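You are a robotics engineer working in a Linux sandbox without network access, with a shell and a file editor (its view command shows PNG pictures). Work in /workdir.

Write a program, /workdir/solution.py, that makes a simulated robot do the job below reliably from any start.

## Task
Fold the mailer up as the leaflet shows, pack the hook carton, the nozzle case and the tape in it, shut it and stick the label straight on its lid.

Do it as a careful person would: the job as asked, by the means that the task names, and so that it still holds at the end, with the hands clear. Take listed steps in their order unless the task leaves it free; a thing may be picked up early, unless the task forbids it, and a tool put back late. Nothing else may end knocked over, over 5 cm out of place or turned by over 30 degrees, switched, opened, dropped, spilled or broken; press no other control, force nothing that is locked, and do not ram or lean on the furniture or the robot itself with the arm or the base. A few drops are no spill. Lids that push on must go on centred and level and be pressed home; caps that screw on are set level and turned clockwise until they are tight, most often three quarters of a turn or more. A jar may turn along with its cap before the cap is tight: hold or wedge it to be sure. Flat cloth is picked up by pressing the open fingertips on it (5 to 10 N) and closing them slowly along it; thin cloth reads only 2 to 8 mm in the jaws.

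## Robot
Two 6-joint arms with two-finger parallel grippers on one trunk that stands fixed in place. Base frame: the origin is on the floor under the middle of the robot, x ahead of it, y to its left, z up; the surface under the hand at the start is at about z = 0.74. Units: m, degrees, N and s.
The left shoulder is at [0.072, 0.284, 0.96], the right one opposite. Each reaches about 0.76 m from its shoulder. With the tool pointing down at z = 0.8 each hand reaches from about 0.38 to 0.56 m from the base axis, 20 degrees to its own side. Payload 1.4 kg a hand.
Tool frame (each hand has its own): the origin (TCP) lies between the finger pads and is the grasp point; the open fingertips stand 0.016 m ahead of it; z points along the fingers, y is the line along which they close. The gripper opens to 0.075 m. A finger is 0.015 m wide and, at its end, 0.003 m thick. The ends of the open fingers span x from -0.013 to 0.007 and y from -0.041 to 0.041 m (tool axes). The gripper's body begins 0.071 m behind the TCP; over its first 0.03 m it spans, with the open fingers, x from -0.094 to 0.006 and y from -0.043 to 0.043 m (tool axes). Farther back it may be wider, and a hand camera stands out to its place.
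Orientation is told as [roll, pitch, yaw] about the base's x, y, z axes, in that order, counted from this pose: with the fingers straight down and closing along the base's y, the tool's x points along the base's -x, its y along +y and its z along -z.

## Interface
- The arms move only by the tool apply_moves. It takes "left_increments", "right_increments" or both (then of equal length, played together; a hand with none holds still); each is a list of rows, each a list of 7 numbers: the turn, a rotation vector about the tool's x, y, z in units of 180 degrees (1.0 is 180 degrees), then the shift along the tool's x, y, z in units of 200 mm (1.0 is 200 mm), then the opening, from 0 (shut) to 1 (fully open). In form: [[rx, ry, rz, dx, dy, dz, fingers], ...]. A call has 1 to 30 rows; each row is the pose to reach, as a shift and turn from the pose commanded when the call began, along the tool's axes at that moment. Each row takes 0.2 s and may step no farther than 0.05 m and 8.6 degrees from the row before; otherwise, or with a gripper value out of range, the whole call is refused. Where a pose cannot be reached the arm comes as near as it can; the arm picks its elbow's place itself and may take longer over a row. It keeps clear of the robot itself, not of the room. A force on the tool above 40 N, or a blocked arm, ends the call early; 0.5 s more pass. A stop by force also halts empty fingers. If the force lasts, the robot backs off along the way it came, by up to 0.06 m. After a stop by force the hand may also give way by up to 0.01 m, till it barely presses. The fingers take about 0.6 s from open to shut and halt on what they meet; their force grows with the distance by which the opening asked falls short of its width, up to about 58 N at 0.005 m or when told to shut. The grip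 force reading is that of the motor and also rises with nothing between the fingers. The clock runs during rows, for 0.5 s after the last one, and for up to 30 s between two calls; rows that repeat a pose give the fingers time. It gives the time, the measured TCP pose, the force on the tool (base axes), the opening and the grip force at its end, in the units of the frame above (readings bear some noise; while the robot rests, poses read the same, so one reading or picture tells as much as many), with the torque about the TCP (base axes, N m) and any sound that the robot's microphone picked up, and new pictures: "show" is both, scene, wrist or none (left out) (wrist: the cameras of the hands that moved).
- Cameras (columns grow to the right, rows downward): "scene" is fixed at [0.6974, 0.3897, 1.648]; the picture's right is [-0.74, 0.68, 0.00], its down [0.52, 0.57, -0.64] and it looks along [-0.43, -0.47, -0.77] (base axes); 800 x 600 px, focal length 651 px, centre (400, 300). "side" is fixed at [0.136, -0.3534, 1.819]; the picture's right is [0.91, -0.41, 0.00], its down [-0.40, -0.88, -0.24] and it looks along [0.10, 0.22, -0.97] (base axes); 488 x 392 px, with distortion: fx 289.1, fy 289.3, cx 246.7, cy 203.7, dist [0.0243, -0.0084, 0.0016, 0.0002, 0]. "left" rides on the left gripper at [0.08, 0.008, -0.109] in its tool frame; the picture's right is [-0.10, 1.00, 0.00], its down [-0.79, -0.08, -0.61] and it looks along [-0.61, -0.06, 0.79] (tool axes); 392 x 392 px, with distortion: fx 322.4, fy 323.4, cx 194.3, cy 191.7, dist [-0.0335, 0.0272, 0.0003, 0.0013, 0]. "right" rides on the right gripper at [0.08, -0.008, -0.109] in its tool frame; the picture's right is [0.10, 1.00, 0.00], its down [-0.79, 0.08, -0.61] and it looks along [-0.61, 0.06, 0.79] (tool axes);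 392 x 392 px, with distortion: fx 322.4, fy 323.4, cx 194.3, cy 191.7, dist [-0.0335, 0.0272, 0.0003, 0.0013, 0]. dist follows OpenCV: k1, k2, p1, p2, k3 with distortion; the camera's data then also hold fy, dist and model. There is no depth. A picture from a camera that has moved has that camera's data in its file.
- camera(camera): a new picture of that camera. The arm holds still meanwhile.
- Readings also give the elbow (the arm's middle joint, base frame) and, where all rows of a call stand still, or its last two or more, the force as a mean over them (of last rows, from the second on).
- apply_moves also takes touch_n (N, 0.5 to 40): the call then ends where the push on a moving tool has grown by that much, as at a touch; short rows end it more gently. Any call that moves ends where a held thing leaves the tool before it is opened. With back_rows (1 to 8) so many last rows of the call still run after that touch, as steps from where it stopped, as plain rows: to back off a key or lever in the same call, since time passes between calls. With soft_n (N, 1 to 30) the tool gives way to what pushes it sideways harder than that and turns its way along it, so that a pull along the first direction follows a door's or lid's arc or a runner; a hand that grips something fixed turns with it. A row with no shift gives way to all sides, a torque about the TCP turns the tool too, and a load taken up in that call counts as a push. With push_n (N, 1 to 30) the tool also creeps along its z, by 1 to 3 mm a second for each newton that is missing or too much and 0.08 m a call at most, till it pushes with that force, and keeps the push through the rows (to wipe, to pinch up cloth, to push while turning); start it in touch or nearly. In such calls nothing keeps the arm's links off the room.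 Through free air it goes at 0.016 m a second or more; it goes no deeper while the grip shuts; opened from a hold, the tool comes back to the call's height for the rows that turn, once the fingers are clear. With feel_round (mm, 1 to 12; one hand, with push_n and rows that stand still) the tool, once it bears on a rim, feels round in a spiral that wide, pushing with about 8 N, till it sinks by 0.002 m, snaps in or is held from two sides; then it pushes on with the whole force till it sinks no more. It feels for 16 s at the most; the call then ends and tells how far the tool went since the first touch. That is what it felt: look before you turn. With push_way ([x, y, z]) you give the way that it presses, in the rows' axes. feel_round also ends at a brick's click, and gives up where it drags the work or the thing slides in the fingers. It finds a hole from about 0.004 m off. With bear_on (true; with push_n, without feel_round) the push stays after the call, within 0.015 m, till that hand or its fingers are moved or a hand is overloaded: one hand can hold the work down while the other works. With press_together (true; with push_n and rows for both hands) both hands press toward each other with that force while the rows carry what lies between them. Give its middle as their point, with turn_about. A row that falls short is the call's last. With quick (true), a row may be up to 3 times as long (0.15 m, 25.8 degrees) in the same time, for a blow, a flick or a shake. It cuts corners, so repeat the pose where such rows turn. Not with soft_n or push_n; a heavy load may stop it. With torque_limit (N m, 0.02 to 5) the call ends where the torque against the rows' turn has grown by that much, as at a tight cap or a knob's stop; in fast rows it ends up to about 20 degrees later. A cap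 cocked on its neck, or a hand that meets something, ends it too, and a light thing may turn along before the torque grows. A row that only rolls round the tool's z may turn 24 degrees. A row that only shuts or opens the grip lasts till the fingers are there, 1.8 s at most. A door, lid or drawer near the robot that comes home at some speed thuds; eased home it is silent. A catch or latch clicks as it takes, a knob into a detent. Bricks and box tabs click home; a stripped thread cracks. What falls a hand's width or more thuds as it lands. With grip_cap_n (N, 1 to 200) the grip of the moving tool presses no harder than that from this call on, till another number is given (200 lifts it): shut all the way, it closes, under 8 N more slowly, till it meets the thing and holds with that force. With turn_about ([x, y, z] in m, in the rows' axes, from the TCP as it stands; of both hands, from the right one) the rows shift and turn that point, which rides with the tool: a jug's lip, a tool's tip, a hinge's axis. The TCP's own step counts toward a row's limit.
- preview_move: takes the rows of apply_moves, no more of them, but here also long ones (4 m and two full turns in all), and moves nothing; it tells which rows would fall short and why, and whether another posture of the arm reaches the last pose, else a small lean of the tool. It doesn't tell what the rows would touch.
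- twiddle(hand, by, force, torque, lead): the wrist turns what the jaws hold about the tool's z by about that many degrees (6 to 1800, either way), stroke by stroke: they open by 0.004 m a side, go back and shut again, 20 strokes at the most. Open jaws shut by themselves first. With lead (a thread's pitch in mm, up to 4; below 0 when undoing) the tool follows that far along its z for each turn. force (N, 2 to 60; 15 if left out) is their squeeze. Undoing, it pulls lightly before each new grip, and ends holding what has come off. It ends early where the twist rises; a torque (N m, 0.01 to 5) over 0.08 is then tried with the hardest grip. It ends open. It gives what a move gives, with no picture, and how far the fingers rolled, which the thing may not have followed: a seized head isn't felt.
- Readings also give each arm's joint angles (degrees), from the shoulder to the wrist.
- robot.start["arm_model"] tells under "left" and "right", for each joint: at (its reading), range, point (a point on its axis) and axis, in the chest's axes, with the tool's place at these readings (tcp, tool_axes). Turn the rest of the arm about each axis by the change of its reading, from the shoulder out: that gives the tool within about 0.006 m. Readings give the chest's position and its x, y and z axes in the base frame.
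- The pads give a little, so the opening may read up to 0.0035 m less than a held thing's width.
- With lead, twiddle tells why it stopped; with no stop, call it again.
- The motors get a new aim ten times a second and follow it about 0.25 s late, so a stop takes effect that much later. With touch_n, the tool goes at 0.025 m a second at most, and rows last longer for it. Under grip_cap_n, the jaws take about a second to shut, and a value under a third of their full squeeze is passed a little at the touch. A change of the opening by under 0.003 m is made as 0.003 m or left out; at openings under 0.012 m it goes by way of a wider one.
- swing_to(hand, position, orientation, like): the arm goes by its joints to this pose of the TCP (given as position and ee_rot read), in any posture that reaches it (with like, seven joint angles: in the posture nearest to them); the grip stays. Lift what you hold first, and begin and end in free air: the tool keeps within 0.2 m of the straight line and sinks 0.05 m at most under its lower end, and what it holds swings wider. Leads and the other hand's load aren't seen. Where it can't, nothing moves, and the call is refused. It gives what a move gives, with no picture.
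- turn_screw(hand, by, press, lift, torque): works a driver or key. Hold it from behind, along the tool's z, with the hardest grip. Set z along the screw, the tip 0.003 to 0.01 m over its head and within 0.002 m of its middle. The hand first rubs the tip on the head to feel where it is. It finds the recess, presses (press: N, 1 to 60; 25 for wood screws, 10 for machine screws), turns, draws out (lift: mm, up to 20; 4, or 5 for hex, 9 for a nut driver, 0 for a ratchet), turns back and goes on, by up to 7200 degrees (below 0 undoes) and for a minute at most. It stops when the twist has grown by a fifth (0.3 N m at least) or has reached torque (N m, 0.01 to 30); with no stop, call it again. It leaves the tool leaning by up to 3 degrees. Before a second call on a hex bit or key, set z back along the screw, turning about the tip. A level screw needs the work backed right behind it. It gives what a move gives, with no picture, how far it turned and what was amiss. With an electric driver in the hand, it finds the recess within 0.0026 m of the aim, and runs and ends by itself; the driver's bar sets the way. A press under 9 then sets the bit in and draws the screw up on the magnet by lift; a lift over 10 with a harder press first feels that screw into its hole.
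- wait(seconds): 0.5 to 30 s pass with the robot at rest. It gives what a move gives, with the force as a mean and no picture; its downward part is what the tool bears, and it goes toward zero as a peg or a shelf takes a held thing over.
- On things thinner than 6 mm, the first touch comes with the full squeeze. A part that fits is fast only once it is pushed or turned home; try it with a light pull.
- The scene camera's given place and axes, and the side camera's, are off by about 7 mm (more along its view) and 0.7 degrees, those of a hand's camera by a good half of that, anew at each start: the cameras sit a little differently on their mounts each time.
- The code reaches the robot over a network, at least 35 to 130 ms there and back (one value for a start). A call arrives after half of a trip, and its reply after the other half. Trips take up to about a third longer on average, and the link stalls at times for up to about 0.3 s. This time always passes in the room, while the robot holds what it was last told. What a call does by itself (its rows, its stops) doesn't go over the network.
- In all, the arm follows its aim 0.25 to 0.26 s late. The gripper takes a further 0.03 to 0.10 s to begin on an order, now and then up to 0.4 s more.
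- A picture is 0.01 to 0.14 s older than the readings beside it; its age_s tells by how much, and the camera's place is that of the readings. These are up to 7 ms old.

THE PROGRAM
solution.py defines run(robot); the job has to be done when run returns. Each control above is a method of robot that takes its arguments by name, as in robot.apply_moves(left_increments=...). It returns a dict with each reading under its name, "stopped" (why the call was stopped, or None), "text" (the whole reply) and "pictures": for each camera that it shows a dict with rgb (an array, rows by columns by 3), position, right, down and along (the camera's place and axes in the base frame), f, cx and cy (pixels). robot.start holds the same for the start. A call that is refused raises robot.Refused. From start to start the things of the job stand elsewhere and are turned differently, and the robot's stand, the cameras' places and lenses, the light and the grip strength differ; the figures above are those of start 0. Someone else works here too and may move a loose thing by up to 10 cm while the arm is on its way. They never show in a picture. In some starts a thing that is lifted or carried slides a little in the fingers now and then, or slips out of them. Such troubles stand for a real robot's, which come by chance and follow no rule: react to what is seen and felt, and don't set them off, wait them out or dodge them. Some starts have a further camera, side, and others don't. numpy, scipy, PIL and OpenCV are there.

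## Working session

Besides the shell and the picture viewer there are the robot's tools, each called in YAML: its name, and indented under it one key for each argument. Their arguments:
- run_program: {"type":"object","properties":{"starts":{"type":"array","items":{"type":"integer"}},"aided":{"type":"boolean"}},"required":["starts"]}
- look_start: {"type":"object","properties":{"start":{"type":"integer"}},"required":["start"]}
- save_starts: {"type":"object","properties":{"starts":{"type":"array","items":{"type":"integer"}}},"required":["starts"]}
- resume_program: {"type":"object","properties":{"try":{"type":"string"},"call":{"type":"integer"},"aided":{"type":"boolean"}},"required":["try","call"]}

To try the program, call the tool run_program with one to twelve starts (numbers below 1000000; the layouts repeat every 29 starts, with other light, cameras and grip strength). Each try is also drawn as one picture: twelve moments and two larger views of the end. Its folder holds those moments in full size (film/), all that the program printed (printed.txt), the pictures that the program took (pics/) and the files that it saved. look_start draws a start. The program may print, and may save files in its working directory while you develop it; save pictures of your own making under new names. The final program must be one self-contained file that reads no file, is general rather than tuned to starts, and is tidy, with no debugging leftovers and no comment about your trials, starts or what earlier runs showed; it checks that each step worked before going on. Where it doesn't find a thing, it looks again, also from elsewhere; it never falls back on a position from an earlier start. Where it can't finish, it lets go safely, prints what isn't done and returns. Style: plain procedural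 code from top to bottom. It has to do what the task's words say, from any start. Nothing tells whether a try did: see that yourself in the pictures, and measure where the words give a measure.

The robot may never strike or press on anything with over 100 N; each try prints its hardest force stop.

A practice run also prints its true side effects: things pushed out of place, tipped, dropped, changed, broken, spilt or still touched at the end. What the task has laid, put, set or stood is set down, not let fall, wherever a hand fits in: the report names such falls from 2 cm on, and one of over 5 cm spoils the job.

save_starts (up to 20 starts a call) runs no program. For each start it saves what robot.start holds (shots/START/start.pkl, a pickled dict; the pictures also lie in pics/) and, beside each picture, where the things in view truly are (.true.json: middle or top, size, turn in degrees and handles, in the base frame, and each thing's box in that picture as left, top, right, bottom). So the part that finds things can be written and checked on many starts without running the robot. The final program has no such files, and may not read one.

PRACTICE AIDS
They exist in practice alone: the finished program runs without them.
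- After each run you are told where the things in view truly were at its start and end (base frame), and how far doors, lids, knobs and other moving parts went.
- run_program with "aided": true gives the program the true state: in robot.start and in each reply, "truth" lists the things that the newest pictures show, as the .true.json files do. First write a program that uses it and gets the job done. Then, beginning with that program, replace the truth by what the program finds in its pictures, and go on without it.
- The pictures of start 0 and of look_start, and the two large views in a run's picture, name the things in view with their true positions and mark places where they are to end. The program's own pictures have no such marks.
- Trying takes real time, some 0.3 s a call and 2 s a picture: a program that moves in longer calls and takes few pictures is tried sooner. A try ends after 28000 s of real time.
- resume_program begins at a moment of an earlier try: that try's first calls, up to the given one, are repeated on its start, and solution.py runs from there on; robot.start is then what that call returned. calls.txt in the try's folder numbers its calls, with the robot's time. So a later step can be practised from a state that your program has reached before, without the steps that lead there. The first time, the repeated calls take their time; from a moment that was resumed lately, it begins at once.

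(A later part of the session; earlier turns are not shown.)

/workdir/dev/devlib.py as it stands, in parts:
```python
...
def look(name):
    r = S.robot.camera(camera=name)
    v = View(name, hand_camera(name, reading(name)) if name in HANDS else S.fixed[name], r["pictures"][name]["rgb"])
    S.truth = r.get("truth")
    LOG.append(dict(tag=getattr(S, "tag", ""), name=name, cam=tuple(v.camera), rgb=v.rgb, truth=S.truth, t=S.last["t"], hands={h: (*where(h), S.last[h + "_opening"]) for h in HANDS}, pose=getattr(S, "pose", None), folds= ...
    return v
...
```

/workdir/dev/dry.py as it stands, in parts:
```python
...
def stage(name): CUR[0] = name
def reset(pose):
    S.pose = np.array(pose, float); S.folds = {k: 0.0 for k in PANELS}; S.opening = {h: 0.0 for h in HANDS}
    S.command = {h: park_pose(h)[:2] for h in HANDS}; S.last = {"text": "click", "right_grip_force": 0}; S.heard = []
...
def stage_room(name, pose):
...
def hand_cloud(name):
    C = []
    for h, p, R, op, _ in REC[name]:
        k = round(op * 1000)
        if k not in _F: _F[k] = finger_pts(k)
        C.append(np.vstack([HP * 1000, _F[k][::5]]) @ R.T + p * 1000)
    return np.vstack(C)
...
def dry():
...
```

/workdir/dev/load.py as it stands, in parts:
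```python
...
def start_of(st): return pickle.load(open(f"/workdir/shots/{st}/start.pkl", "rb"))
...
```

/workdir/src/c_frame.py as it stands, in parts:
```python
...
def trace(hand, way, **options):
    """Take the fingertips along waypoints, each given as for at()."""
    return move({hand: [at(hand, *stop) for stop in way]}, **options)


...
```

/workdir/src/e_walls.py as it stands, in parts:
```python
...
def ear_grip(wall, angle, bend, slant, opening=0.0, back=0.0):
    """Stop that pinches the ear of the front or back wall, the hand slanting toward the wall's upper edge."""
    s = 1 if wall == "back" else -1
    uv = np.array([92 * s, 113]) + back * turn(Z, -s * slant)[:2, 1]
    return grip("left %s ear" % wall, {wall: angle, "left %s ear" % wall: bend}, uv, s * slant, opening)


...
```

```bash
cd /workdir && cat dev/dry.py dev/obst.py dev/reach.py dev/load.py dev/show.py dev/show2.py dev/pr.sh dev/geo.py; ls shots/0 shots/0/pics; cat shots/0/pics/*scene*.true.json | head -120
```

```text
exec(open("/workdir/dev/geo.py").read())
REC = {}; CUR = [None]; NOM = {}
def rep(*a): pass
def peek(*a): pass
def lab(*a): pass
def checkpoint(*a): pass
def pause(s): pass
def locate(tag=""): S.folds.update(NOM.get(tag, {}))
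def lag(hand): return np.array([0, 7.0, 7.4])
def bear_down(*a): pass
def insist(*a): pass
def where(hand): return S.command[hand]
def aim(hand): return S.command[hand]
def read_pose(hand, p, R): return p, R
def true_pose(hand, p, R, e=None): return p, R
SKIP = [False]
def send(rows, **kw):
    o, A = frame_of(S.pose)
    for h, way in rows.items():
        if not SKIP[0]:
            for p, R, op in way: REC.setdefault(CUR[0], []).append((h, A.T @ (p - o), A.T @ R, op, S.pose.copy()))
        S.command[h] = way[-1][:2]; S.opening[h] = way[-1][2]
def travel(goals):
    for h, g in goals.items(): S.command[h] = g[:2]; S.opening[h] = g[2]
def park(hand): S.command[hand] = park_pose(hand)[:2]
_mv = move
def move(ways, **kw):
    for h in ways:
        if np.linalg.norm(S.command[h][0] - park_pose(h)[0]) < 1e-6: S.command[h] = ways[h][0][:2]
    return _mv(ways, **kw)
def stage(name): CUR[0] = name
def reset(pose):
    S.pose = np.array(pose, float); S.folds = {k: 0.0 for k in PANELS}; S.opening = {h: 0.0 for h in HANDS}
    S.command = {h: park_pose(h)[:2] for h in HANDS}; S.last = {"text": "click", "right_grip_force": 0}; S.heard = []
def joints_v(hand, P, R):
    s = SIGN[hand]; w = P + R @ WRIST - [0.06, 0.3 * s, 0.96]; hd = np.arctan2(w[:, 1], w[:, 0])
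    out = np.c_[np.cos(hd), np.sin(hd), 0 * hd]; ac = np.c_[-out[:, 1], out[:, 0], 0 * hd]; z = R[:, :, 2]
    pitch = np.arctan2((z * out).sum(1), z[:, 2]) % (2 * np.pi)
    link = np.sin(pitch)[:, None] * out + np.cos(pitch)[:, None] * Z; hinge = -np.cos(pitch)[:, None] * out + np.sin(pitch)[:, None] * Z
    end = w - WRIST_LINK * link; r = (end * out).sum(1) - 0.02; h = end[:, 2]; fore = np.hypot(*FOREARM)
    bend = np.arccos(np.clip((r * r + h * h - UPPER_ARM ** 2 - fore ** 2) / (2 * UPPER_ARM * fore), -1, 1))
    sh = np.arctan2(r, h) - np.arctan2(fore * np.sin(bend), UPPER_ARM + fore * np.cos(bend)); el = bend + np.arctan2(FOREARM[1], FOREARM[0])
    lean = np.pi / 2 + s * np.arcsin(np.clip((z * ac).sum(1), -1, 1)); roll = s * np.arctan2(-(R[:, :, 1] * hinge).sum(1), -(R[:, :, 0] * hinge).sum(1))
    return np.degrees(np.c_[-s * hd, sh, el, pitch - sh - el, lean, roll])
HP = np.vstack([_house[::7], _cyl[::9], _cam[::5], _brk[::4]]) / 1000
def stage_room(name, pose):
    o, A = frame_of(pose); best = (99, ""); bd = 999
    for h in HANDS:
        rows = [r for r in REC[name] if r[0] == h]
        if not rows: continue
        P = np.array([r[1] for r in rows]) @ A.T + o; R = A @ np.array([r[2] for r in rows]); q = joints_v(h, P, R)
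        m = np.minimum(q - LIMITS[:, 0], LIMITS[:, 1] - q); i, j = np.unravel_index(m.argmin(), m.shape)
        best = min(best, (m.min(), "%s%d" % (h[0], j + 1)))
        bd = min(bd, body_dist((np.einsum("nij,kj->nki", R[::3], HP) + P[::3, None]).reshape(-1, 3) * 1000).min())
    return best[0], best[1], bd
def hand_cloud(name):
    C = []
    for h, p, R, op, _ in REC[name]:
        k = round(op * 1000)
        if k not in _F: _F[k] = finger_pts(k)
        C.append(np.vstack([HP * 1000, _F[k][::5]]) @ R.T + p * 1000)
    return np.vstack(C)
def table(name, xs, ys, yaws):
    C = hand_cloud(name); lo = C[C[:, 2] < 24]; mid = C[C[:, 2] < 82]
    ext = lambda P: "u %d..%d v %d..%d" % (P[:, 0].min(), P[:, 0].max(), P[:, 1].min(), P[:, 1].max()) if len(P) else "-"
    print("==", name, "| z<24:", ext(lo), "| z<82:", ext(mid), "| leaflet reach %d" % (C[C[:, 2] < 270, 0] - 0.5 * C[C[:, 2] < 270, 2]).max())
    for yaw in yaws:
        for x in xs:
            print("  yaw %3d x %.2f " % (yaw, x), " ".join((lambda r: "%3.0f%s%s" % (r[0], r[1] if r[0] < 4 else "  ", "B" if r[2] < 28 else " "))(stage_room(name, (x, y, yaw))) for y in ys))
def dry():
    reset((0.33, 0, 0)); stage("take back"); take_ear("back", 0)
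    trace("right", [ear_grip("back", angle, 50, 0) for angle in (0, 15, 30, 42, 54)], step=0.015)
    reset((0.43, 0, 18)); S.folds.update(back=81); stage("take front"); take_ear("front", 45)
    reset((0.39, 0, 0)); S.folds.update(back=80, front=90); stage("right side"); take_front_wall("left"); tilt_front_wall("left", 82); prepare_side("right")
    reset((0.39, 0, 0)); S.folds.update(back=69, front=81); stage("left side"); take_front_wall("right"); prepare_side("left")
    stage("lock"); S.folds.update(back=66); tilt_front_wall("right", 90); NOM["stood"] = dict(back=82); pinch_ears("left"); let_go("right", 45, 70); roll_side("right"); hold_side("right"); let_go("left", 28, 80); roll_side("left"); let_go("left", 30, 80); let_go("right", 30, 80)
    reset((0.45, 0, 0)); S.folds.update(back=90, front=90); stage("flap"); take_side("left"); crease_flap()
    reset((0.41, 0, 0)); S.folds.update(back=90, front=90, lid=-9); stage("wings"); take_side("left"); crease_wing("right"); flatten_wing("right", 12); take_side("right"); leave_side("left"); crease_wing("left"); flatten_wing("left", 14); leave_side("right")
    reset((0.42, 0, 0)); S.folds.update(back=90, front=90, lid=-9, flap=75); stage("shut"); shut_lid("right")
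    reset((0.42, 0, 0)); stage("label"); lay_label(30, 25)
if __name__ == "__main__":
    dry(); ys = np.arange(-0.18, 0.121, 0.03); print(" " * 17, " ".join("%6.2f" % y for y in ys))
    for n in sys.argv[1:]:
        table(n, (0.33, 0.36, 0.39, 0.42, 0.45), ys, (-15, 0, 15))
exec(open("/workdir/dev/dry.py").read().split('if __name__')[0])
def rect(c, yaw, a, b): return np.asarray(c[:2]) + np.array([[a, b], [-a, b], [-a, -b], [a, -b]]) @ turn(Z, yaw)[:2, :2].T
OBST = []
for s in range(29):
    T = truth_of(s); it = np.array([T[n]["centre"][:2] for n in GOODS]); c = it.mean(0)
    d = max((a - b for a in it for b in it), key=np.linalg.norm); l = T["label"]; ly = l["yaw"] + 90
    OBST.append((rect(c, np.degrees(np.arctan2(d[1], d[0])), 0.13, 0.065), rect(np.array(l["centre"]) + turn(Z, ly) @ [0.0255, 0, 0], ly, 0.071, 0.06)))
def depth(poly, P):
    """signed distance (m) of points from a convex polygon"""
    d = np.roll(poly, -1, 0) - poly; n = np.c_[d[:, 1], -d[:, 0]] / np.linalg.norm(d, axis=1)[:, None]
    return ((P[:, None] - poly) * n).sum(-1).max(1)
def world(pose, pts): return np.asarray(pts) / 1000 @ turn(Z, pose[2])[:2, :2].T + pose[:2]
def seg(*cs): return np.vstack([np.linspace(a, b, max(2, int(np.linalg.norm(np.subtract(a, b)) / 12))) for a, b in zip(cs, cs[1:])])
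LP = seg((-55, 93), (-48, 227), (48, 227), (55, 93)); RP = LP * [1, -1]
if __name__ == "__main__":
    dry()
    ims = []
    for s in range(29):
        tray, feed = OBST[s]; im = np.full((190, 260, 3), 255, np.uint8); px = lambda P: np.int32(np.c_[130 - P[:, 1] / 0.005, 190 - P[:, 0] / 0.0042])
        px = lambda P: np.int32(np.c_[130 - P[:, 1] / 0.005, 190 - P[:, 0] / 0.005 + 10])
        cv2.fillPoly(im, [px(tray)], (60, 60, 60)); cv2.fillPoly(im, [px(feed)], (200, 100, 0))
        side = np.array([c for l in OUTLINE for c in l]); cv2.polylines(im, [px(world(POSES[s], np.vstack([side, side[::-1] * [1, -1]])))], True, (30, 110, 170))
        for x in (0.35, 0.45): cv2.line(im, tuple(px(np.array([[x, 0.6]]))[0].tolist()), tuple(px(np.array([[x, -0.6]]))[0].tolist()), (0, 200, 0))
        cv2.putText(im, str(s), (3, 16), 0, 0.6, (0, 0, 255), 2); ims.append(im[40:])
        cv2.putText(ims[-1], str(s), (3, 16), 0, 0.6, (0, 0, 255), 2)
    ims.append(ims[0] * 0); cv2.imwrite("v/a.png", np.vstack([np.hstack(ims[i:i + 5]) for i in range(0, 30, 5)]))
    ys = np.arange(-0.18, 0.121, 0.03); print(" " * 17, " ".join("%6.2f" % y for y in ys))
    for n in ("flap", "wings", "shut", "label"): table(n, (0.39, 0.42, 0.45), ys, (-15, 0, 12))
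    print([ "%d:%.0f%s/%.0f" % (s, *stage_room("take back", POSES[s])) for s in range(29)])
exec(open("/workdir/dev/load.py").read())
S.errors = {h: np.zeros(17) for h in HANDS}
POSES = []
for st in range(29):
    m = truth_of(st)["mailer"]; POSES.append(np.array([*m["centre"][:2], m["yaw"] + 90]))
def rooms(hand, way, poses=None):
    out = []
    for pose in POSES if poses is None else poses:
        S.pose = pose
        worst = (99, 0, 0)
        for i, w in enumerate(way):
            p, R, _ = at(hand, *w); q = joints(hand, p, R)
            r = np.array([-9.0]) if q is None else np.minimum(q - LIMITS[:, 0], LIMITS[:, 1] - q)
            worst = min(worst, (r.min(), 0 if q is None else r.argmin() + 1, i))
        out.append(worst)
    return out
def table(name, hand, way, poses=None):
    r = rooms(hand, way, poses)
    print("%-22s" % name, "min %3.0f" % min(r)[0], " ".join("%d:%.0f(j%d@%d)" % (st, *x) for st, x in enumerate(r) if x[0] < 4))
import glob
exec("".join(open(f).read() for f in sorted(glob.glob("/workdir/src/*.py"))))
import pickle, json, sys, time
np.set_printoptions(precision=1, suppress=True, linewidth=200)
def start_of(st): return pickle.load(open(f"/workdir/shots/{st}/start.pkl", "rb"))
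def truth_of(st):
    T = {}
    for f in glob.glob(f"/workdir/shots/{st}/pics/*.true.json"):
        for t in json.load(open(f))["things"]: T[t["name"]] = t
    return T
import sys, pickle, cv2, numpy as np, glob
run = sorted(glob.glob(f"/workdir/runs/{sys.argv[1]}*"))[-1]
L = pickle.load(open(run + "/log.pkl", "rb"))
if len(sys.argv) == 2:
    print([(i, e["tag"], e["name"]) for i, e in enumerate(L)]); sys.exit()
idx = eval("list(" + sys.argv[2] + ")") if sys.argv[2] != "all" else range(len(L))
size = int(sys.argv[3]) if len(sys.argv) > 3 else 392
cols = int(sys.argv[4]) if len(sys.argv) > 4 else 4
sys.path.insert(0, "/workdir/dev"); exec(open("/workdir/dev/load.py").read())
ims = []
for i in idx:
    e = L[i]; im = e["rgb"][..., ::-1]
    if e["name"] in ("scene", "side"):
        cam = Camera(*e["cam"]); c = np.array([e["pose"][0] + 0.02, e["pose"][1], 0.8]); q = project(cam, c)
        r = cam.focal[0] * 0.22 / np.linalg.norm(c - cam.p)
        M = np.array([[size / 2 / r, 0, size / 2 - q[0] * size / 2 / r], [0, size / 2 / r, size / 2 - q[1] * size / 2 / r]])
        im = cv2.warpAffine(im, M, (size, size), flags=cv2.INTER_CUBIC)
    else: im = cv2.resize(im[::-1, ::-1], (size, size), interpolation=cv2.INTER_CUBIC)
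    im = np.ascontiguousarray(im); cv2.putText(im, f"{i % len(L)} {e['tag']} {e['name']}", (3, 14), 0, 0.5, (0, 0, 255), 1); ims.append(im)
while len(ims) % cols and len(ims) > cols: ims.append(ims[0] * 0)
cv2.imwrite("/workdir/v/a.png", np.vstack([np.hstack(ims[i:i + cols]) for i in range(0, len(ims), cols)]))
import sys, pickle, cv2, numpy as np, glob
# show2 RUN idx size cols x y z half
run = sorted(glob.glob(f"/workdir/runs/{sys.argv[1]}*"))[-1]
L = pickle.load(open(run + "/log.pkl", "rb"))
idx = eval("list(" + sys.argv[2] + ")"); size = int(sys.argv[3]); cols = int(sys.argv[4]); c = np.array(list(map(float, sys.argv[5:8]))); half = float(sys.argv[8])
exec(open("/workdir/dev/load.py").read())
ims = []
for i in idx:
    e = L[i]; im = e["rgb"][..., ::-1]
    if e["name"] in ("scene", "side"):
        cam = Camera(*e["cam"]); q = project(cam, c); r = cam.focal[0] * half / np.linalg.norm(c - cam.p)
        M = np.array([[size / 2 / r, 0, size / 2 - q[0] * size / 2 / r], [0, size / 2 / r, size / 2 - q[1] * size / 2 / r]])
        im = cv2.warpAffine(im, M, (size, size), flags=cv2.INTER_CUBIC)
    else: im = cv2.resize(im, (size, size), interpolation=cv2.INTER_CUBIC)
    im = np.ascontiguousarray(im); cv2.putText(im, f"{i % len(L)} {e['tag']} {e['name']}", (3, 14), 0, 0.5, (0, 0, 255), 1); ims.append(im)
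while len(ims) % cols and len(ims) > cols: ims.append(ims[0] * 0)
cv2.imwrite("/workdir/v/a.png", np.vstack([np.hstack(ims[i:i + cols]) for i in range(0, len(ims), cols)]))
#!/bin/bash
d=$(ls -d /workdir/runs/${1}* | tail -1)
grep -v "^ *grip " $d/printed.txt | sed 's/LIW=[0-9.]* //; s/RIW=[0-9.]* //; s/LWT=[0-9.]* //; s/RWT=[0-9.]* *//; s/LOW=[0-9.]* //; s/ROW=[0-9.]* *//; s/[LR][FB]E=90[.0?]* //g; s/[LR]O=90?* //g; s/[LR]T=8[01]?* //g; s/[LR]I=9[89]?* //g; s/  */ /g' | cut -c1-140
exec(open("/workdir/dev/reach.py").read())
def grid(*r): return np.stack(np.meshgrid(*[np.linspace(a, b, max(2, int(abs(b - a) / s) + 1)) for a, b, s in r], indexing="ij"), -1).reshape(-1, 3)
def shell(*r):
    g = grid(*r); lo, hi = g.min(0), g.max(0)
    return g[((g == lo) | (g == hi)).any(1)]
_house = shell((-94, 6, 7), (-43, 43, 7), (-101, -71, 7))
_cyl = np.array([[-44 + 31 * np.cos(a), 31 * np.sin(a), z] for a in np.arange(0, 6.28, 0.3) for z in np.arange(-200, -100, 8)])
_cam = shell((-13, 13, 7), (-13, 13, 7), (-22, 2, 7)) @ turn(Y, -37.5).T + [80, 0, -109]
_brk = shell((0, 75, 8), (-10, 10, 10), (-130, -118, 12))
_ball = np.array([[np.cos(a) * np.cos(b), np.sin(a) * np.cos(b), np.sin(b)] for a in np.arange(0, 6.28, 0.35) for b in np.arange(-1.4, 1.5, 0.35)])
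def finger_pts(op, start=0):
    P = []
    for d in np.arange(start, 87, 3.0):
        x0 = max(-7 - d * 0.84, -62); t = 3 + d * 0.19
        for x in np.linspace(x0, 7, max(2, int((7 - x0) / 4))):
            for s in (1, -1): P += [[x, s * op / 2, 16 - d], [x, s * (op / 2 + t), 16 - d]]
    return np.array(P)
_F = {}; FEEDER = False
def hand_parts(hand, w):
    """points in the mailer frame (mm)"""
    p, R, op = at(hand, *w); o, A = frame_of(S.pose)
    k = round(op * 1000)
    if k not in _F: _F[k] = finger_pts(k)
    f = lambda P: (P @ R.T + (p - o) * 1000) @ A
    parts = dict(finger=f(_F[k]), house=f(_house), cyl=f(_cyl), cam=f(np.vstack([_cam, _brk])))
    q = joints(hand, p, R)
    if q is not None:
        s = SIGN[hand]; Rq = turn(Z, -s * q[0]); pp = np.array([0.06, 0.3 * s, 0.96]) + 0.02 * Rq[:, 0]
        Rq = Rq @ turn(Y, q[1]); el = pp + UPPER_ARM * Rq[:, 2]; Rq = Rq @ turn(Y, q[2]); j4 = el + Rq @ [-FOREARM[1], 0, FOREARM[0]]
        Rq = Rq @ turn(Y, q[3]); j5 = j4 + WRIST_LINK * Rq[:, 2]
        C = [j5 + Rq[:, 0] * t for t in (-0.05, -0.025, 0, 0.02)] + [j4, (j4 + j5) / 2] + [el + (j4 - el) * t for t in np.arange(0.3, 1, 0.12)]
        parts["arm"] = (np.vstack([c * 1000 + _ball * 38 for c in C]) - o * 1000) @ A
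    return parts, q
def panel_dist(P, name, placed):
    R, p = placed[name]; L = (P - p) @ R; poly = np.array(PANELS[name][3], float)
    dz = np.abs(L[:, 2] - 1.5) - 1.5
    a = poly; b = np.roll(poly, -1, 0); d = b - a
    t = np.clip(((L[:, None, :2] - a) * d).sum(-1) / (d * d).sum(-1), 0, 1)
    e = np.linalg.norm(L[:, None, :2] - a - t[..., None] * d, axis=-1).min(1)
    y = L[:, 1:2]; cross = ((a[:, 1] > y) != (b[:, 1] > y)) & (L[:, :1] < a[:, 0] + (y - a[:, 1]) * d[:, 0] / np.where(d[:, 1] == 0, 1e-9, d[:, 1]))
    e = np.where(cross.sum(1) % 2 == 1, 0, e)
    return np.hypot(e, np.maximum(dz, 0)).min()
def body_dist(W): return np.linalg.norm(np.maximum(np.abs(W - [0, 0, 820]) - [150, 432, 30], 0), axis=1)
def clear(hand, w, folds, skip=()):
    """sorted list of (clearance, part, against)"""
    parts, q = hand_parts(hand, w); placed = placings(folds); o, A = frame_of(S.pose); out = []
    for k, P in parts.items():
        if k != "finger": out.append(((P[:, 2] - np.where((P[:, 1] < -150) & ((P[:, 0] > 60) | (P[:, 1] < -235)), 20, 3)).min(), k, "table"))
        W = P @ A.T + o * 1000
        out.append((body_dist(W).min() - 15, k, "body"))
        if hand == "left" and FEEDER: out.append((np.hypot(np.maximum(255 - P[:, 1], 0), np.maximum(P[:, 2] - 78, 0)).min(), k, "feeder"))
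        for n in PANELS:
            if k == "finger" and n.replace(hand + " ", "") in skip: continue
            R, p = placed[n]; c = R @ np.r_[np.mean(PANELS[n][3], 0), 0] + p
            Q = P[np.linalg.norm(P - c, axis=1) < 150]
            if len(Q): out.append((panel_dist(Q, n, placed), k, n))
    return sorted(out), q
def qroom(q): return (-9, 0) if q is None else min(zip(np.minimum(q - LIMITS[:, 0], LIMITS[:, 1] - q), range(1, 7)))
def check(tag, hand, w, folds, skip=()):
    c, q = clear(hand, w, folds, skip)
    print("%-10s" % tag, "room %3.0f j%d" % qroom(q), None if q is None else q.round(), "; ".join("%.0f %s/%s" % x for x in c[:3]))
def draw(items, name="a", size=380, views=((0, 0), (90, 0), (0, 90))):
    """items: list of (folds, {hand: waypoint}); orthographic views (azimuth, elevation)"""
    rows = []
    for az, el in views:
        V = turn(X, el) @ np.array([[0, -1, 0], [0, 0, -1], [1, 0, 0]]) @ turn(Z, az); row = []
        for folds, hands in items:
            im = np.full((size, size, 3), 255, np.uint8); k = size / 520
            px = lambda P: np.int32(((np.atleast_2d(P) - [20, 0, 110]) @ V.T)[:, :2] * k + size / 2)
            for h, w in hands.items():
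                for part, P in hand_parts(h, w)[0].items():
                    col = dict(finger=(0, 0, 220), house=(90, 90, 90), cyl=(150, 150, 150), cam=(220, 0, 0), arm=(190, 210, 190))[part]
                    for x, y in px(P):
                        if 0 <= x < size and 0 <= y < size: im[y, x] = col
            for n, (R, p) in placings(folds).items():
                poly = np.array(PANELS[n][3], float); cv2.polylines(im, [px(np.c_[poly, np.full(len(poly), 1.5)] @ R.T + p)], True, (30, 110, 170), 1)
            row.append(im)
        rows.append(np.hstack(row))
    cv2.imwrite(f"/workdir/v/{name}.png", np.vstack(rows))
def worst(tag, hand, way, poses, skip=()):
    """way: list of (folds, waypoint); prints the worst room over poses and the worst clearances"""
    for i, (folds, w) in enumerate(way):
        rs = []; cs = []
        for pose in poses:
            S.pose = np.array(pose, float); c, q = clear(hand, w, folds, skip); rs.append((*qroom(q), pose)); cs += c[:4]
        seen = {}
        for c in sorted(cs): seen.setdefault(c[1:], c)
        print("%-8s %d" % (tag, i), "room %3.0f j%d %s" % min(rs), "|", "; ".join("%.0f %s/%s" % x for x in list(seen.values())[:3]))
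WORK = [(0.38, 0, 0), (0.38, -0.11, 0), (0.38, 0.07, 0), (0.42, -0.1, 0), (0.42, 0.06, 0)]
def up(w, dz): return (np.asarray(w[0]) + [0, 0, dz], *w[1:])
from scipy.spatial import cKDTree
def gap(wl, wr):
    A, B = hand_parts("left", wl)[0], hand_parts("right", wr)[0]
    return min((cKDTree(P).query(Q)[0].min(), a, b) for a, P in A.items() for b, Q in B.items())
shots/0:
pics
start.pkl

shots/0/pics:
000_left.json
000_left.png
000_left.true.json
000_right.json
000_right.png
000_right.true.json
000_scene.json
000_scene.png
000_scene.true.json
000_side.json
000_side.png
000_side.true.json
{"time_s": 0.0, "things": [{"name": "mailer", "centre": [0.306, -0.111, 0.741], "size": [0.186, 0.108, 0.003], "yaw": -69.0, "tilt": 0, "foot_top_z": [0.74, 0.743], "box": [321, 314, 449, 404]}, {"name": "hook carton", "centre": [0.335, -0.547, 0.752], "size": [0.075, 0.048, 0.016], "yaw": 154.0, "tilt": 0, "foot_top_z": [0.744, 0.76], "box": [209, 213, 251, 242]}, {"name": "mailer inside", "top": [0.31, -0.11, 0.743], "size": [0.142, 0.081], "yaw": -69.0}, {"name": "nozzle case", "centre": [0.375, -0.477, 0.752], "size": [0.062, 0.04, 0.016], "yaw": 144.0, "tilt": 0, "foot_top_z": [0.744, 0.76], "box": [213, 244, 249, 267]}, {"name": "tape", "centre": [0.415, -0.407, 0.752], "size": [0.049, 0.049, 0.016], "yaw": -30.0, "tilt": 0, "foot_top_z": [0.744, 0.76], "box": [219, 274, 248, 300]}, {"name": "label", "centre": [0.34, 0.284, 0.815], "size": [0.1, 0.091, 0.0], "yaw": -98.0, "tilt": 0, "foot_top_z": [0.814, 0.816], "box": [512, 478, 620, 582]}, {"name": "mailer left outer wall", "centre": [0.26, 0.006, 0.741], "moves": "turns", "axis": [0.93, 0.36, 0.0], "pivot": [0.272, -0.024, 0.741], "now": -0.0, "shut_open": [90.0, 0.0], "box": [421, 353, 486, 421]}, {"name": "mailer left wall top",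 "centre": [0.247, 0.04, 0.741], "moves": "turns", "axis": [0.93, 0.36, 0.0], "pivot": [0.248, 0.036, 0.741], "now": 0.0, "shut_open": [90.0, 0.0], "box": [460, 369, 488, 420]}, {"name": "mailer left back ear", "centre": [0.344, 0.026, 0.741], "handles": [[0.334, 0.041, 0.741]], "moves": "turns", "axis": [0.93, 0.36, 0.0], "pivot": [0.355, 0.004, 0.741], "now": 0.0, "shut_open": [90.0, 0.0], "box": [401, 404, 446, 440]}, {"name": "mailer left front ear", "centre": [0.185, -0.036, 0.741], "handles": [[0.182, -0.018, 0.741]], "moves": "turns", "axis": [0.93, 0.36, 0.0], "pivot": [0.192, -0.059, 0.741], "now": -0.0, "shut_open": [90.0, 0.0], "box": [448, 326, 486, 362]}, {"name": "mailer left inner wall", "centre": [0.234, 0.073, 0.741], "handles": [[0.226, 0.095, 0.741]], "moves": "turns", "axis": [0.93, 0.36, 0.0], "pivot": [0.246, 0.043, 0.741], "now": 0.0, "shut_open": [90.0, 0.0], "box": [463, 370, 524, 435]}, {"name": "mailer back wall", "centre": [0.387, -0.08, 0.741], "moves": "turns", "axis": [0.36, -0.93, 0.0], "pivot": [0.356, -0.092, 0.741], "now": -0.0, "shut_open": [90.0, 0.0], "box": [301, 360, 419, 436]}, {"name": "mailer front wall", "centre": [0.226, -0.142, 0.741], "moves": "turns", "axis": [-0.36, 0.93, 0.0], "pivot": [0.256, -0.131, 0.741], "now": 0.0, "shut_open": [90.0, 0.0], "box": [354, 293, 463, 352]}, {"name": "mailer left lid wing", "centre": [0.427, 0.05, 0.741], "handles": [[0.428, 0.076, 0.741]], "moves": "turns", "axis": [0.93, 0.36, 0.0], "pivot": [0.434, 0.027, 0.741], "now": 0.0, "shut_open": [90.0, 0.0], "box": [365, 435, 415, 493]}, {"name": "order tray", "centre": [0.375, -0.477, 0.746], "size": [0.13, 0.26, 0.012], "yaw": 150.0, "tilt": 0, "foot_top_z": [0.74, 0.752], "box": [196, 206, 272, 316]}, {"name": "mailer right inner wall", "centre":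 [0.377, -0.295, 0.741], "handles": [[0.386, -0.317, 0.741]], "moves": "turns", "axis": [-0.93, -0.36, 0.0], "pivot": [0.366, -0.265, 0.741], "now": 0.0, "shut_open": [90.0, 0.0], "box": [256, 291, 317, 343]}]}
```

```bash
cd /workdir && ls runs | tail -30; ls v; df -h . | tail -1; du -sh runs; free -g; nproc
```

```text
084_start28
085_start28
086_start28
087_start28
088_start28
089_start28
090_start28
091_start28
092_start28
093_start28
094_start28
095_start28
096_start28
097_start28
098_start28
099_start28
100_start28
101_start28
102_start28
103_start28
104_start28
105_start28
106_start28
107_start28
108_start28
109_start28
110_start28
111_start28
112_start28
113_start28
a.png
b.png
cal_006_start28.pkl
cal_006_start3.pkl
m0.png
m1.png
m2.png
/dev/vda        252G  3.8G   78G   5% /
2.3G	runs
               total        used        free      shared  buff/cache   available
Mem:               3           0           3           0           0           3
Swap:              0           0           0
2
```

```bash
cd /workdir && python3 dev/obst.py 2>&1 | tail -3 | cut -c1-300; cat > dev/t14.py <<'E'
exec(open("/workdir/dev/reach.py").read())
ims=[]
for s in range(29):
    p=start_of(s)["pictures"]; im=cv2.resize(p["scene"]["rgb"][...,::-1],(320,240),interpolation=cv2.INTER_AREA); im=np.ascontiguousarray(im)
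    cv2.putText(im,"%d%s"%(s," side" if "side" in p else ""),(3,18),0,0.6,(0,0,255),2); ims.append(im)
ims.append(ims[0]*0)
cv2.imwrite("v/b.png",np.vstack([np.hstack(ims[i:i+5]) for i in range(0,30,5)]))
E
python3 dev/t14.py
```

```text
  yaw  12 x 0.42  -17l6  -15l6  -14l6  -12l6  -10l6   -8l6   -5l6   -2l6    1l6   -0l3   -3l3 
  yaw  12 x 0.45  -13l6  -12l6  -10l6   -8l6   -6l6   -4l6   -2l6    1l6    3l6   -2r3  -11r3 
['0:5r4/138', '1:-11l3/181', '2:15r3/91', '3:29r4/153', '4:-2r3/26', '5:23r4/179', '6:19r4/157', '7:-15r4/204', '8:-11l3/95', '9:-11r3/250', '10:-11l3/173', '11:11r4/60', '12:-81r4/0', '13:11l3/88', '14:4r3/205', '15:14r3/94', '16:-11r3/235', '17:30r4/143', '18:25r4/128', '19:31r4/156', '20:20r4/151
```

View /workdir/v/a.png

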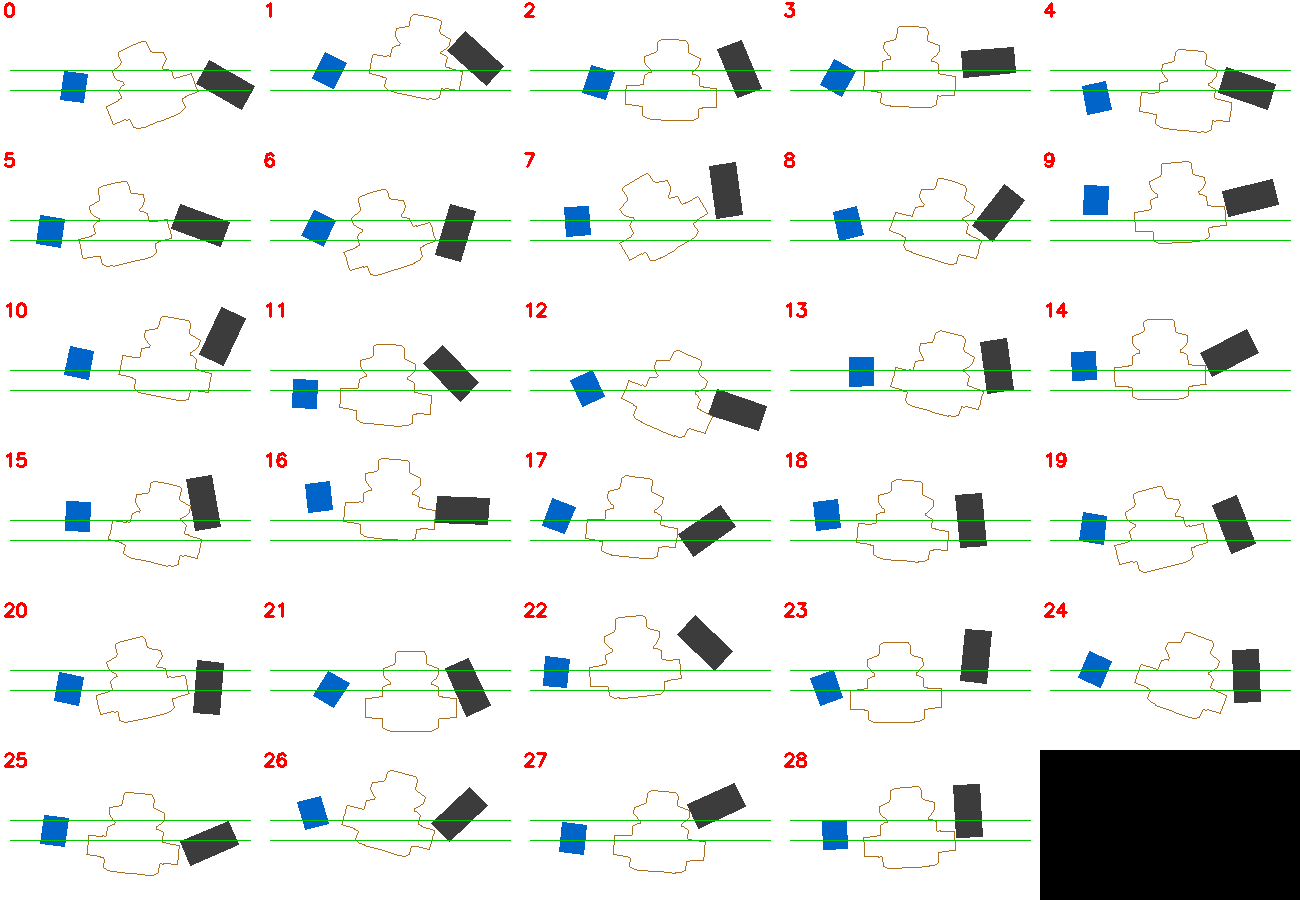

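View /workdir/v/b.png

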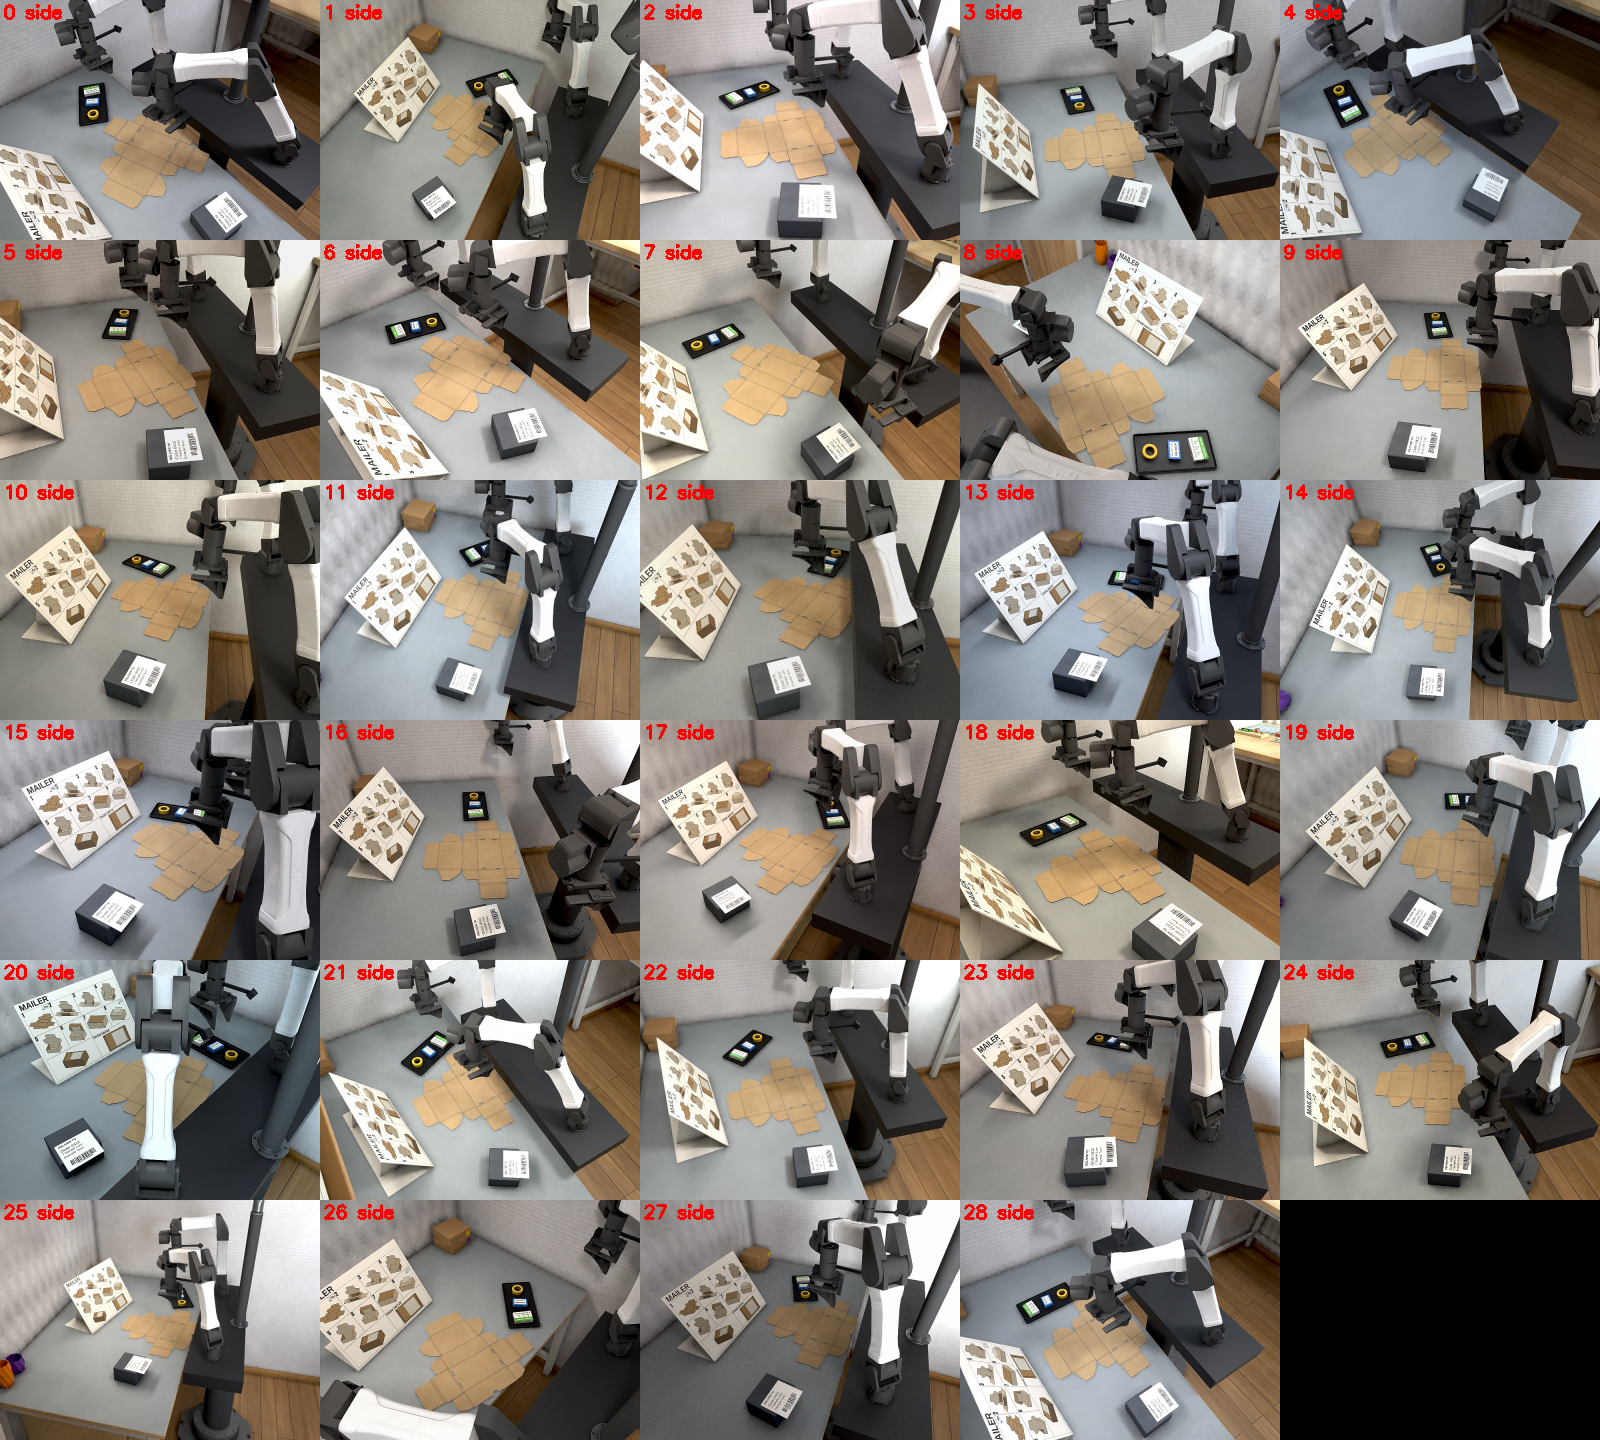

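```bash
cd /workdir && cat > dev/t15.py <<'E'
exec(open("/workdir/dev/obst.py").read().split("if __name__")[0])
dry()
# last pose of back wall + take front
reset((0.43,0,18)); stage("leave back")
trace("right", [ear_grip("back", 86, 10, 40)]); trace("right", [ear_grip("back", 86, 10, 40, 25, 55)])
ys=np.arange(-0.12,0.121,0.03)
for y in ys:
    best=[]
    for x in np.arange(0.39,0.471,0.01):
        for yaw in range(-6,31,3):
            a=stage_room("leave back",(x,y,yaw)); b=stage_room("take front",(x,y,yaw))
            best.append((min(a[0],b[0], (b[2]-22)), round(x,2), yaw, a[:2], b))
    best.sort(reverse=True)
    print("%.2f"%y, " | ".join("%.0f x%.2f yaw%d %s%s"%(b[0],b[1],b[2],b[3][1],b[4][1]) for b in best[:6]))
from scipy.spatial import ConvexHull
for n in ("take back","take front","right side","left side","lock","flap","wings","shut"):
    C=hand_cloud(n)
    print(n)
    for nm,P in (("R z<24",C[(C[:,2]<24)&(C[:,1]<0)]),("L z<82",C[(C[:,2]<82)&(C[:,1]>0)])):
        out=[]
        for u in range(-210,211,30):
            Q=P[np.abs(P[:,0]-u)<=15]
            if len(Q): out.append("%d:%d"%(u,np.abs(Q[:,1]).max()))
        print("   ",nm," ".join(out))
E
python3 dev/t15.py
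```

```text
Traceback (most recent call last):
  File "/workdir/dev/t15.py", line 1, in <module>
    exec(open("/workdir/dev/obst.py").read().split("if __name__")[0])
    ~~~~^^^^^^^^^^^^^^^^^^^^^^^^^^^^^^^^^^^^^^^^^^^^^^^^^^^^^^^^^^^^^
  File "<string>", line 1
    exec(open("/workdir/dev/dry.py").read().split('
                                                  ^
SyntaxError: unterminated string literal (detected at line 1)
```

```bash
cd /workdir && sed -i '1s/.*/exec(open("\/workdir\/dev\/obst.py").read().split("\\nif __name__")[0])/' dev/t15.py && python3 dev/t15.py
```

```text
-0.12 19 x0.47 yaw3 r4r3 | 18 x0.45 yaw6 r4r3 | 17 x0.46 yaw3 r4r3 | 16 x0.44 yaw6 r6r3 | 16 x0.46 yaw6 r4r3 | 16 x0.47 yaw0 r4r3
-0.09 20 x0.47 yaw6 r4r3 | 18 x0.46 yaw6 r4r3 | 18 x0.45 yaw9 r4r3 | 18 x0.44 yaw9 r4r3 | 17 x0.47 yaw3 r4r3 | 17 x0.42 yaw12 r6r3
-0.06 21 x0.46 yaw9 r4r3 | 20 x0.47 yaw6 r4r3 | 19 x0.44 yaw12 r4r3 | 19 x0.47 yaw9 r4r3 | 19 x0.45 yaw9 r4r3 | 18 x0.42 yaw15 r4r3
-0.03 23 x0.47 yaw9 r4r3 | 21 x0.45 yaw12 r4r3 | 21 x0.46 yaw9 r4r3 | 20 x0.43 yaw15 r4r3 | 19 x0.44 yaw12 r4r3 | 19 x0.46 yaw12 r4r3
0.00 24 x0.46 yaw12 r4r3 | 22 x0.44 yaw15 r4r3 | 22 x0.45 yaw12 r4r3 | 22 x0.47 yaw9 r4r4 | 21 x0.47 yaw12 r4r3 | 21 x0.42 yaw18 r4r3
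0.03 25 x0.47 yaw12 r3r4 | 23 x0.45 yaw15 r4r4 | 23 x0.44 yaw15 r4r4 | 23 x0.46 yaw12 r4r4 | 22 x0.42 yaw18 r4r3 | 22 x0.43 yaw18 r4r3
0.06 25 x0.45 yaw15 r3r4 | 25 x0.43 yaw18 r4r4 | 25 x0.47 yaw12 r3r4 | 24 x0.41 yaw21 r4r3 | 23 x0.46 yaw12 r3r4 | 23 x0.44 yaw15 r4r4
0.09 25 x0.43 yaw18 r3r4 | 25 x0.39 yaw24 r4r4 | 25 x0.41 yaw21 r4r4 | 24 x0.45 yaw15 r3r4 | 24 x0.46 yaw12 r3r4 | 23 x0.44 yaw15 r3r4
0.12 25 x0.46 yaw12 r3r4 | 25 x0.39 yaw24 r3r4 | 25 x0.44 yaw15 r3r4 | 24 x0.42 yaw18 r3r4 | 24 x0.47 yaw9 r3r4 | 24 x0.41 yaw21 r3r4
take back
    R z<24 -90:201 -60:190 60:161 90:200 120:200
    L z<82 30:90 60:90 90:184
take front
    R z<24 -120:207 -90:198 -60:161
    L z<82 -150:95 -120:180 -90:191 -60:62
right side
    R z<24 -90:124 0:249 30:248
    L z<82 -90:82 -60:82 -30:83
left side
    R z<24 
    L z<82 -180:213 -150:220 -120:217 -90:220 -60:216 -30:215 0:267 30:267 60:267 90:273 120:269 150:273 180:263
lock
    R z<24 -30:98 0:105
    L z<82 -180:77 -150:106 -120:106 -90:103 -60:122 -30:308 0:271 30:303 60:118
flap
    R z<24 
    L z<82 -180:103 -150:103 -60:115 -30:113 0:108
wings
    R z<24 
    L z<82 -180:103 -150:103 -60:115 -30:113 0:108 30:293 60:278
shut
    R z<24 
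    L z<82 -90:13 -60:13 -30:15
```

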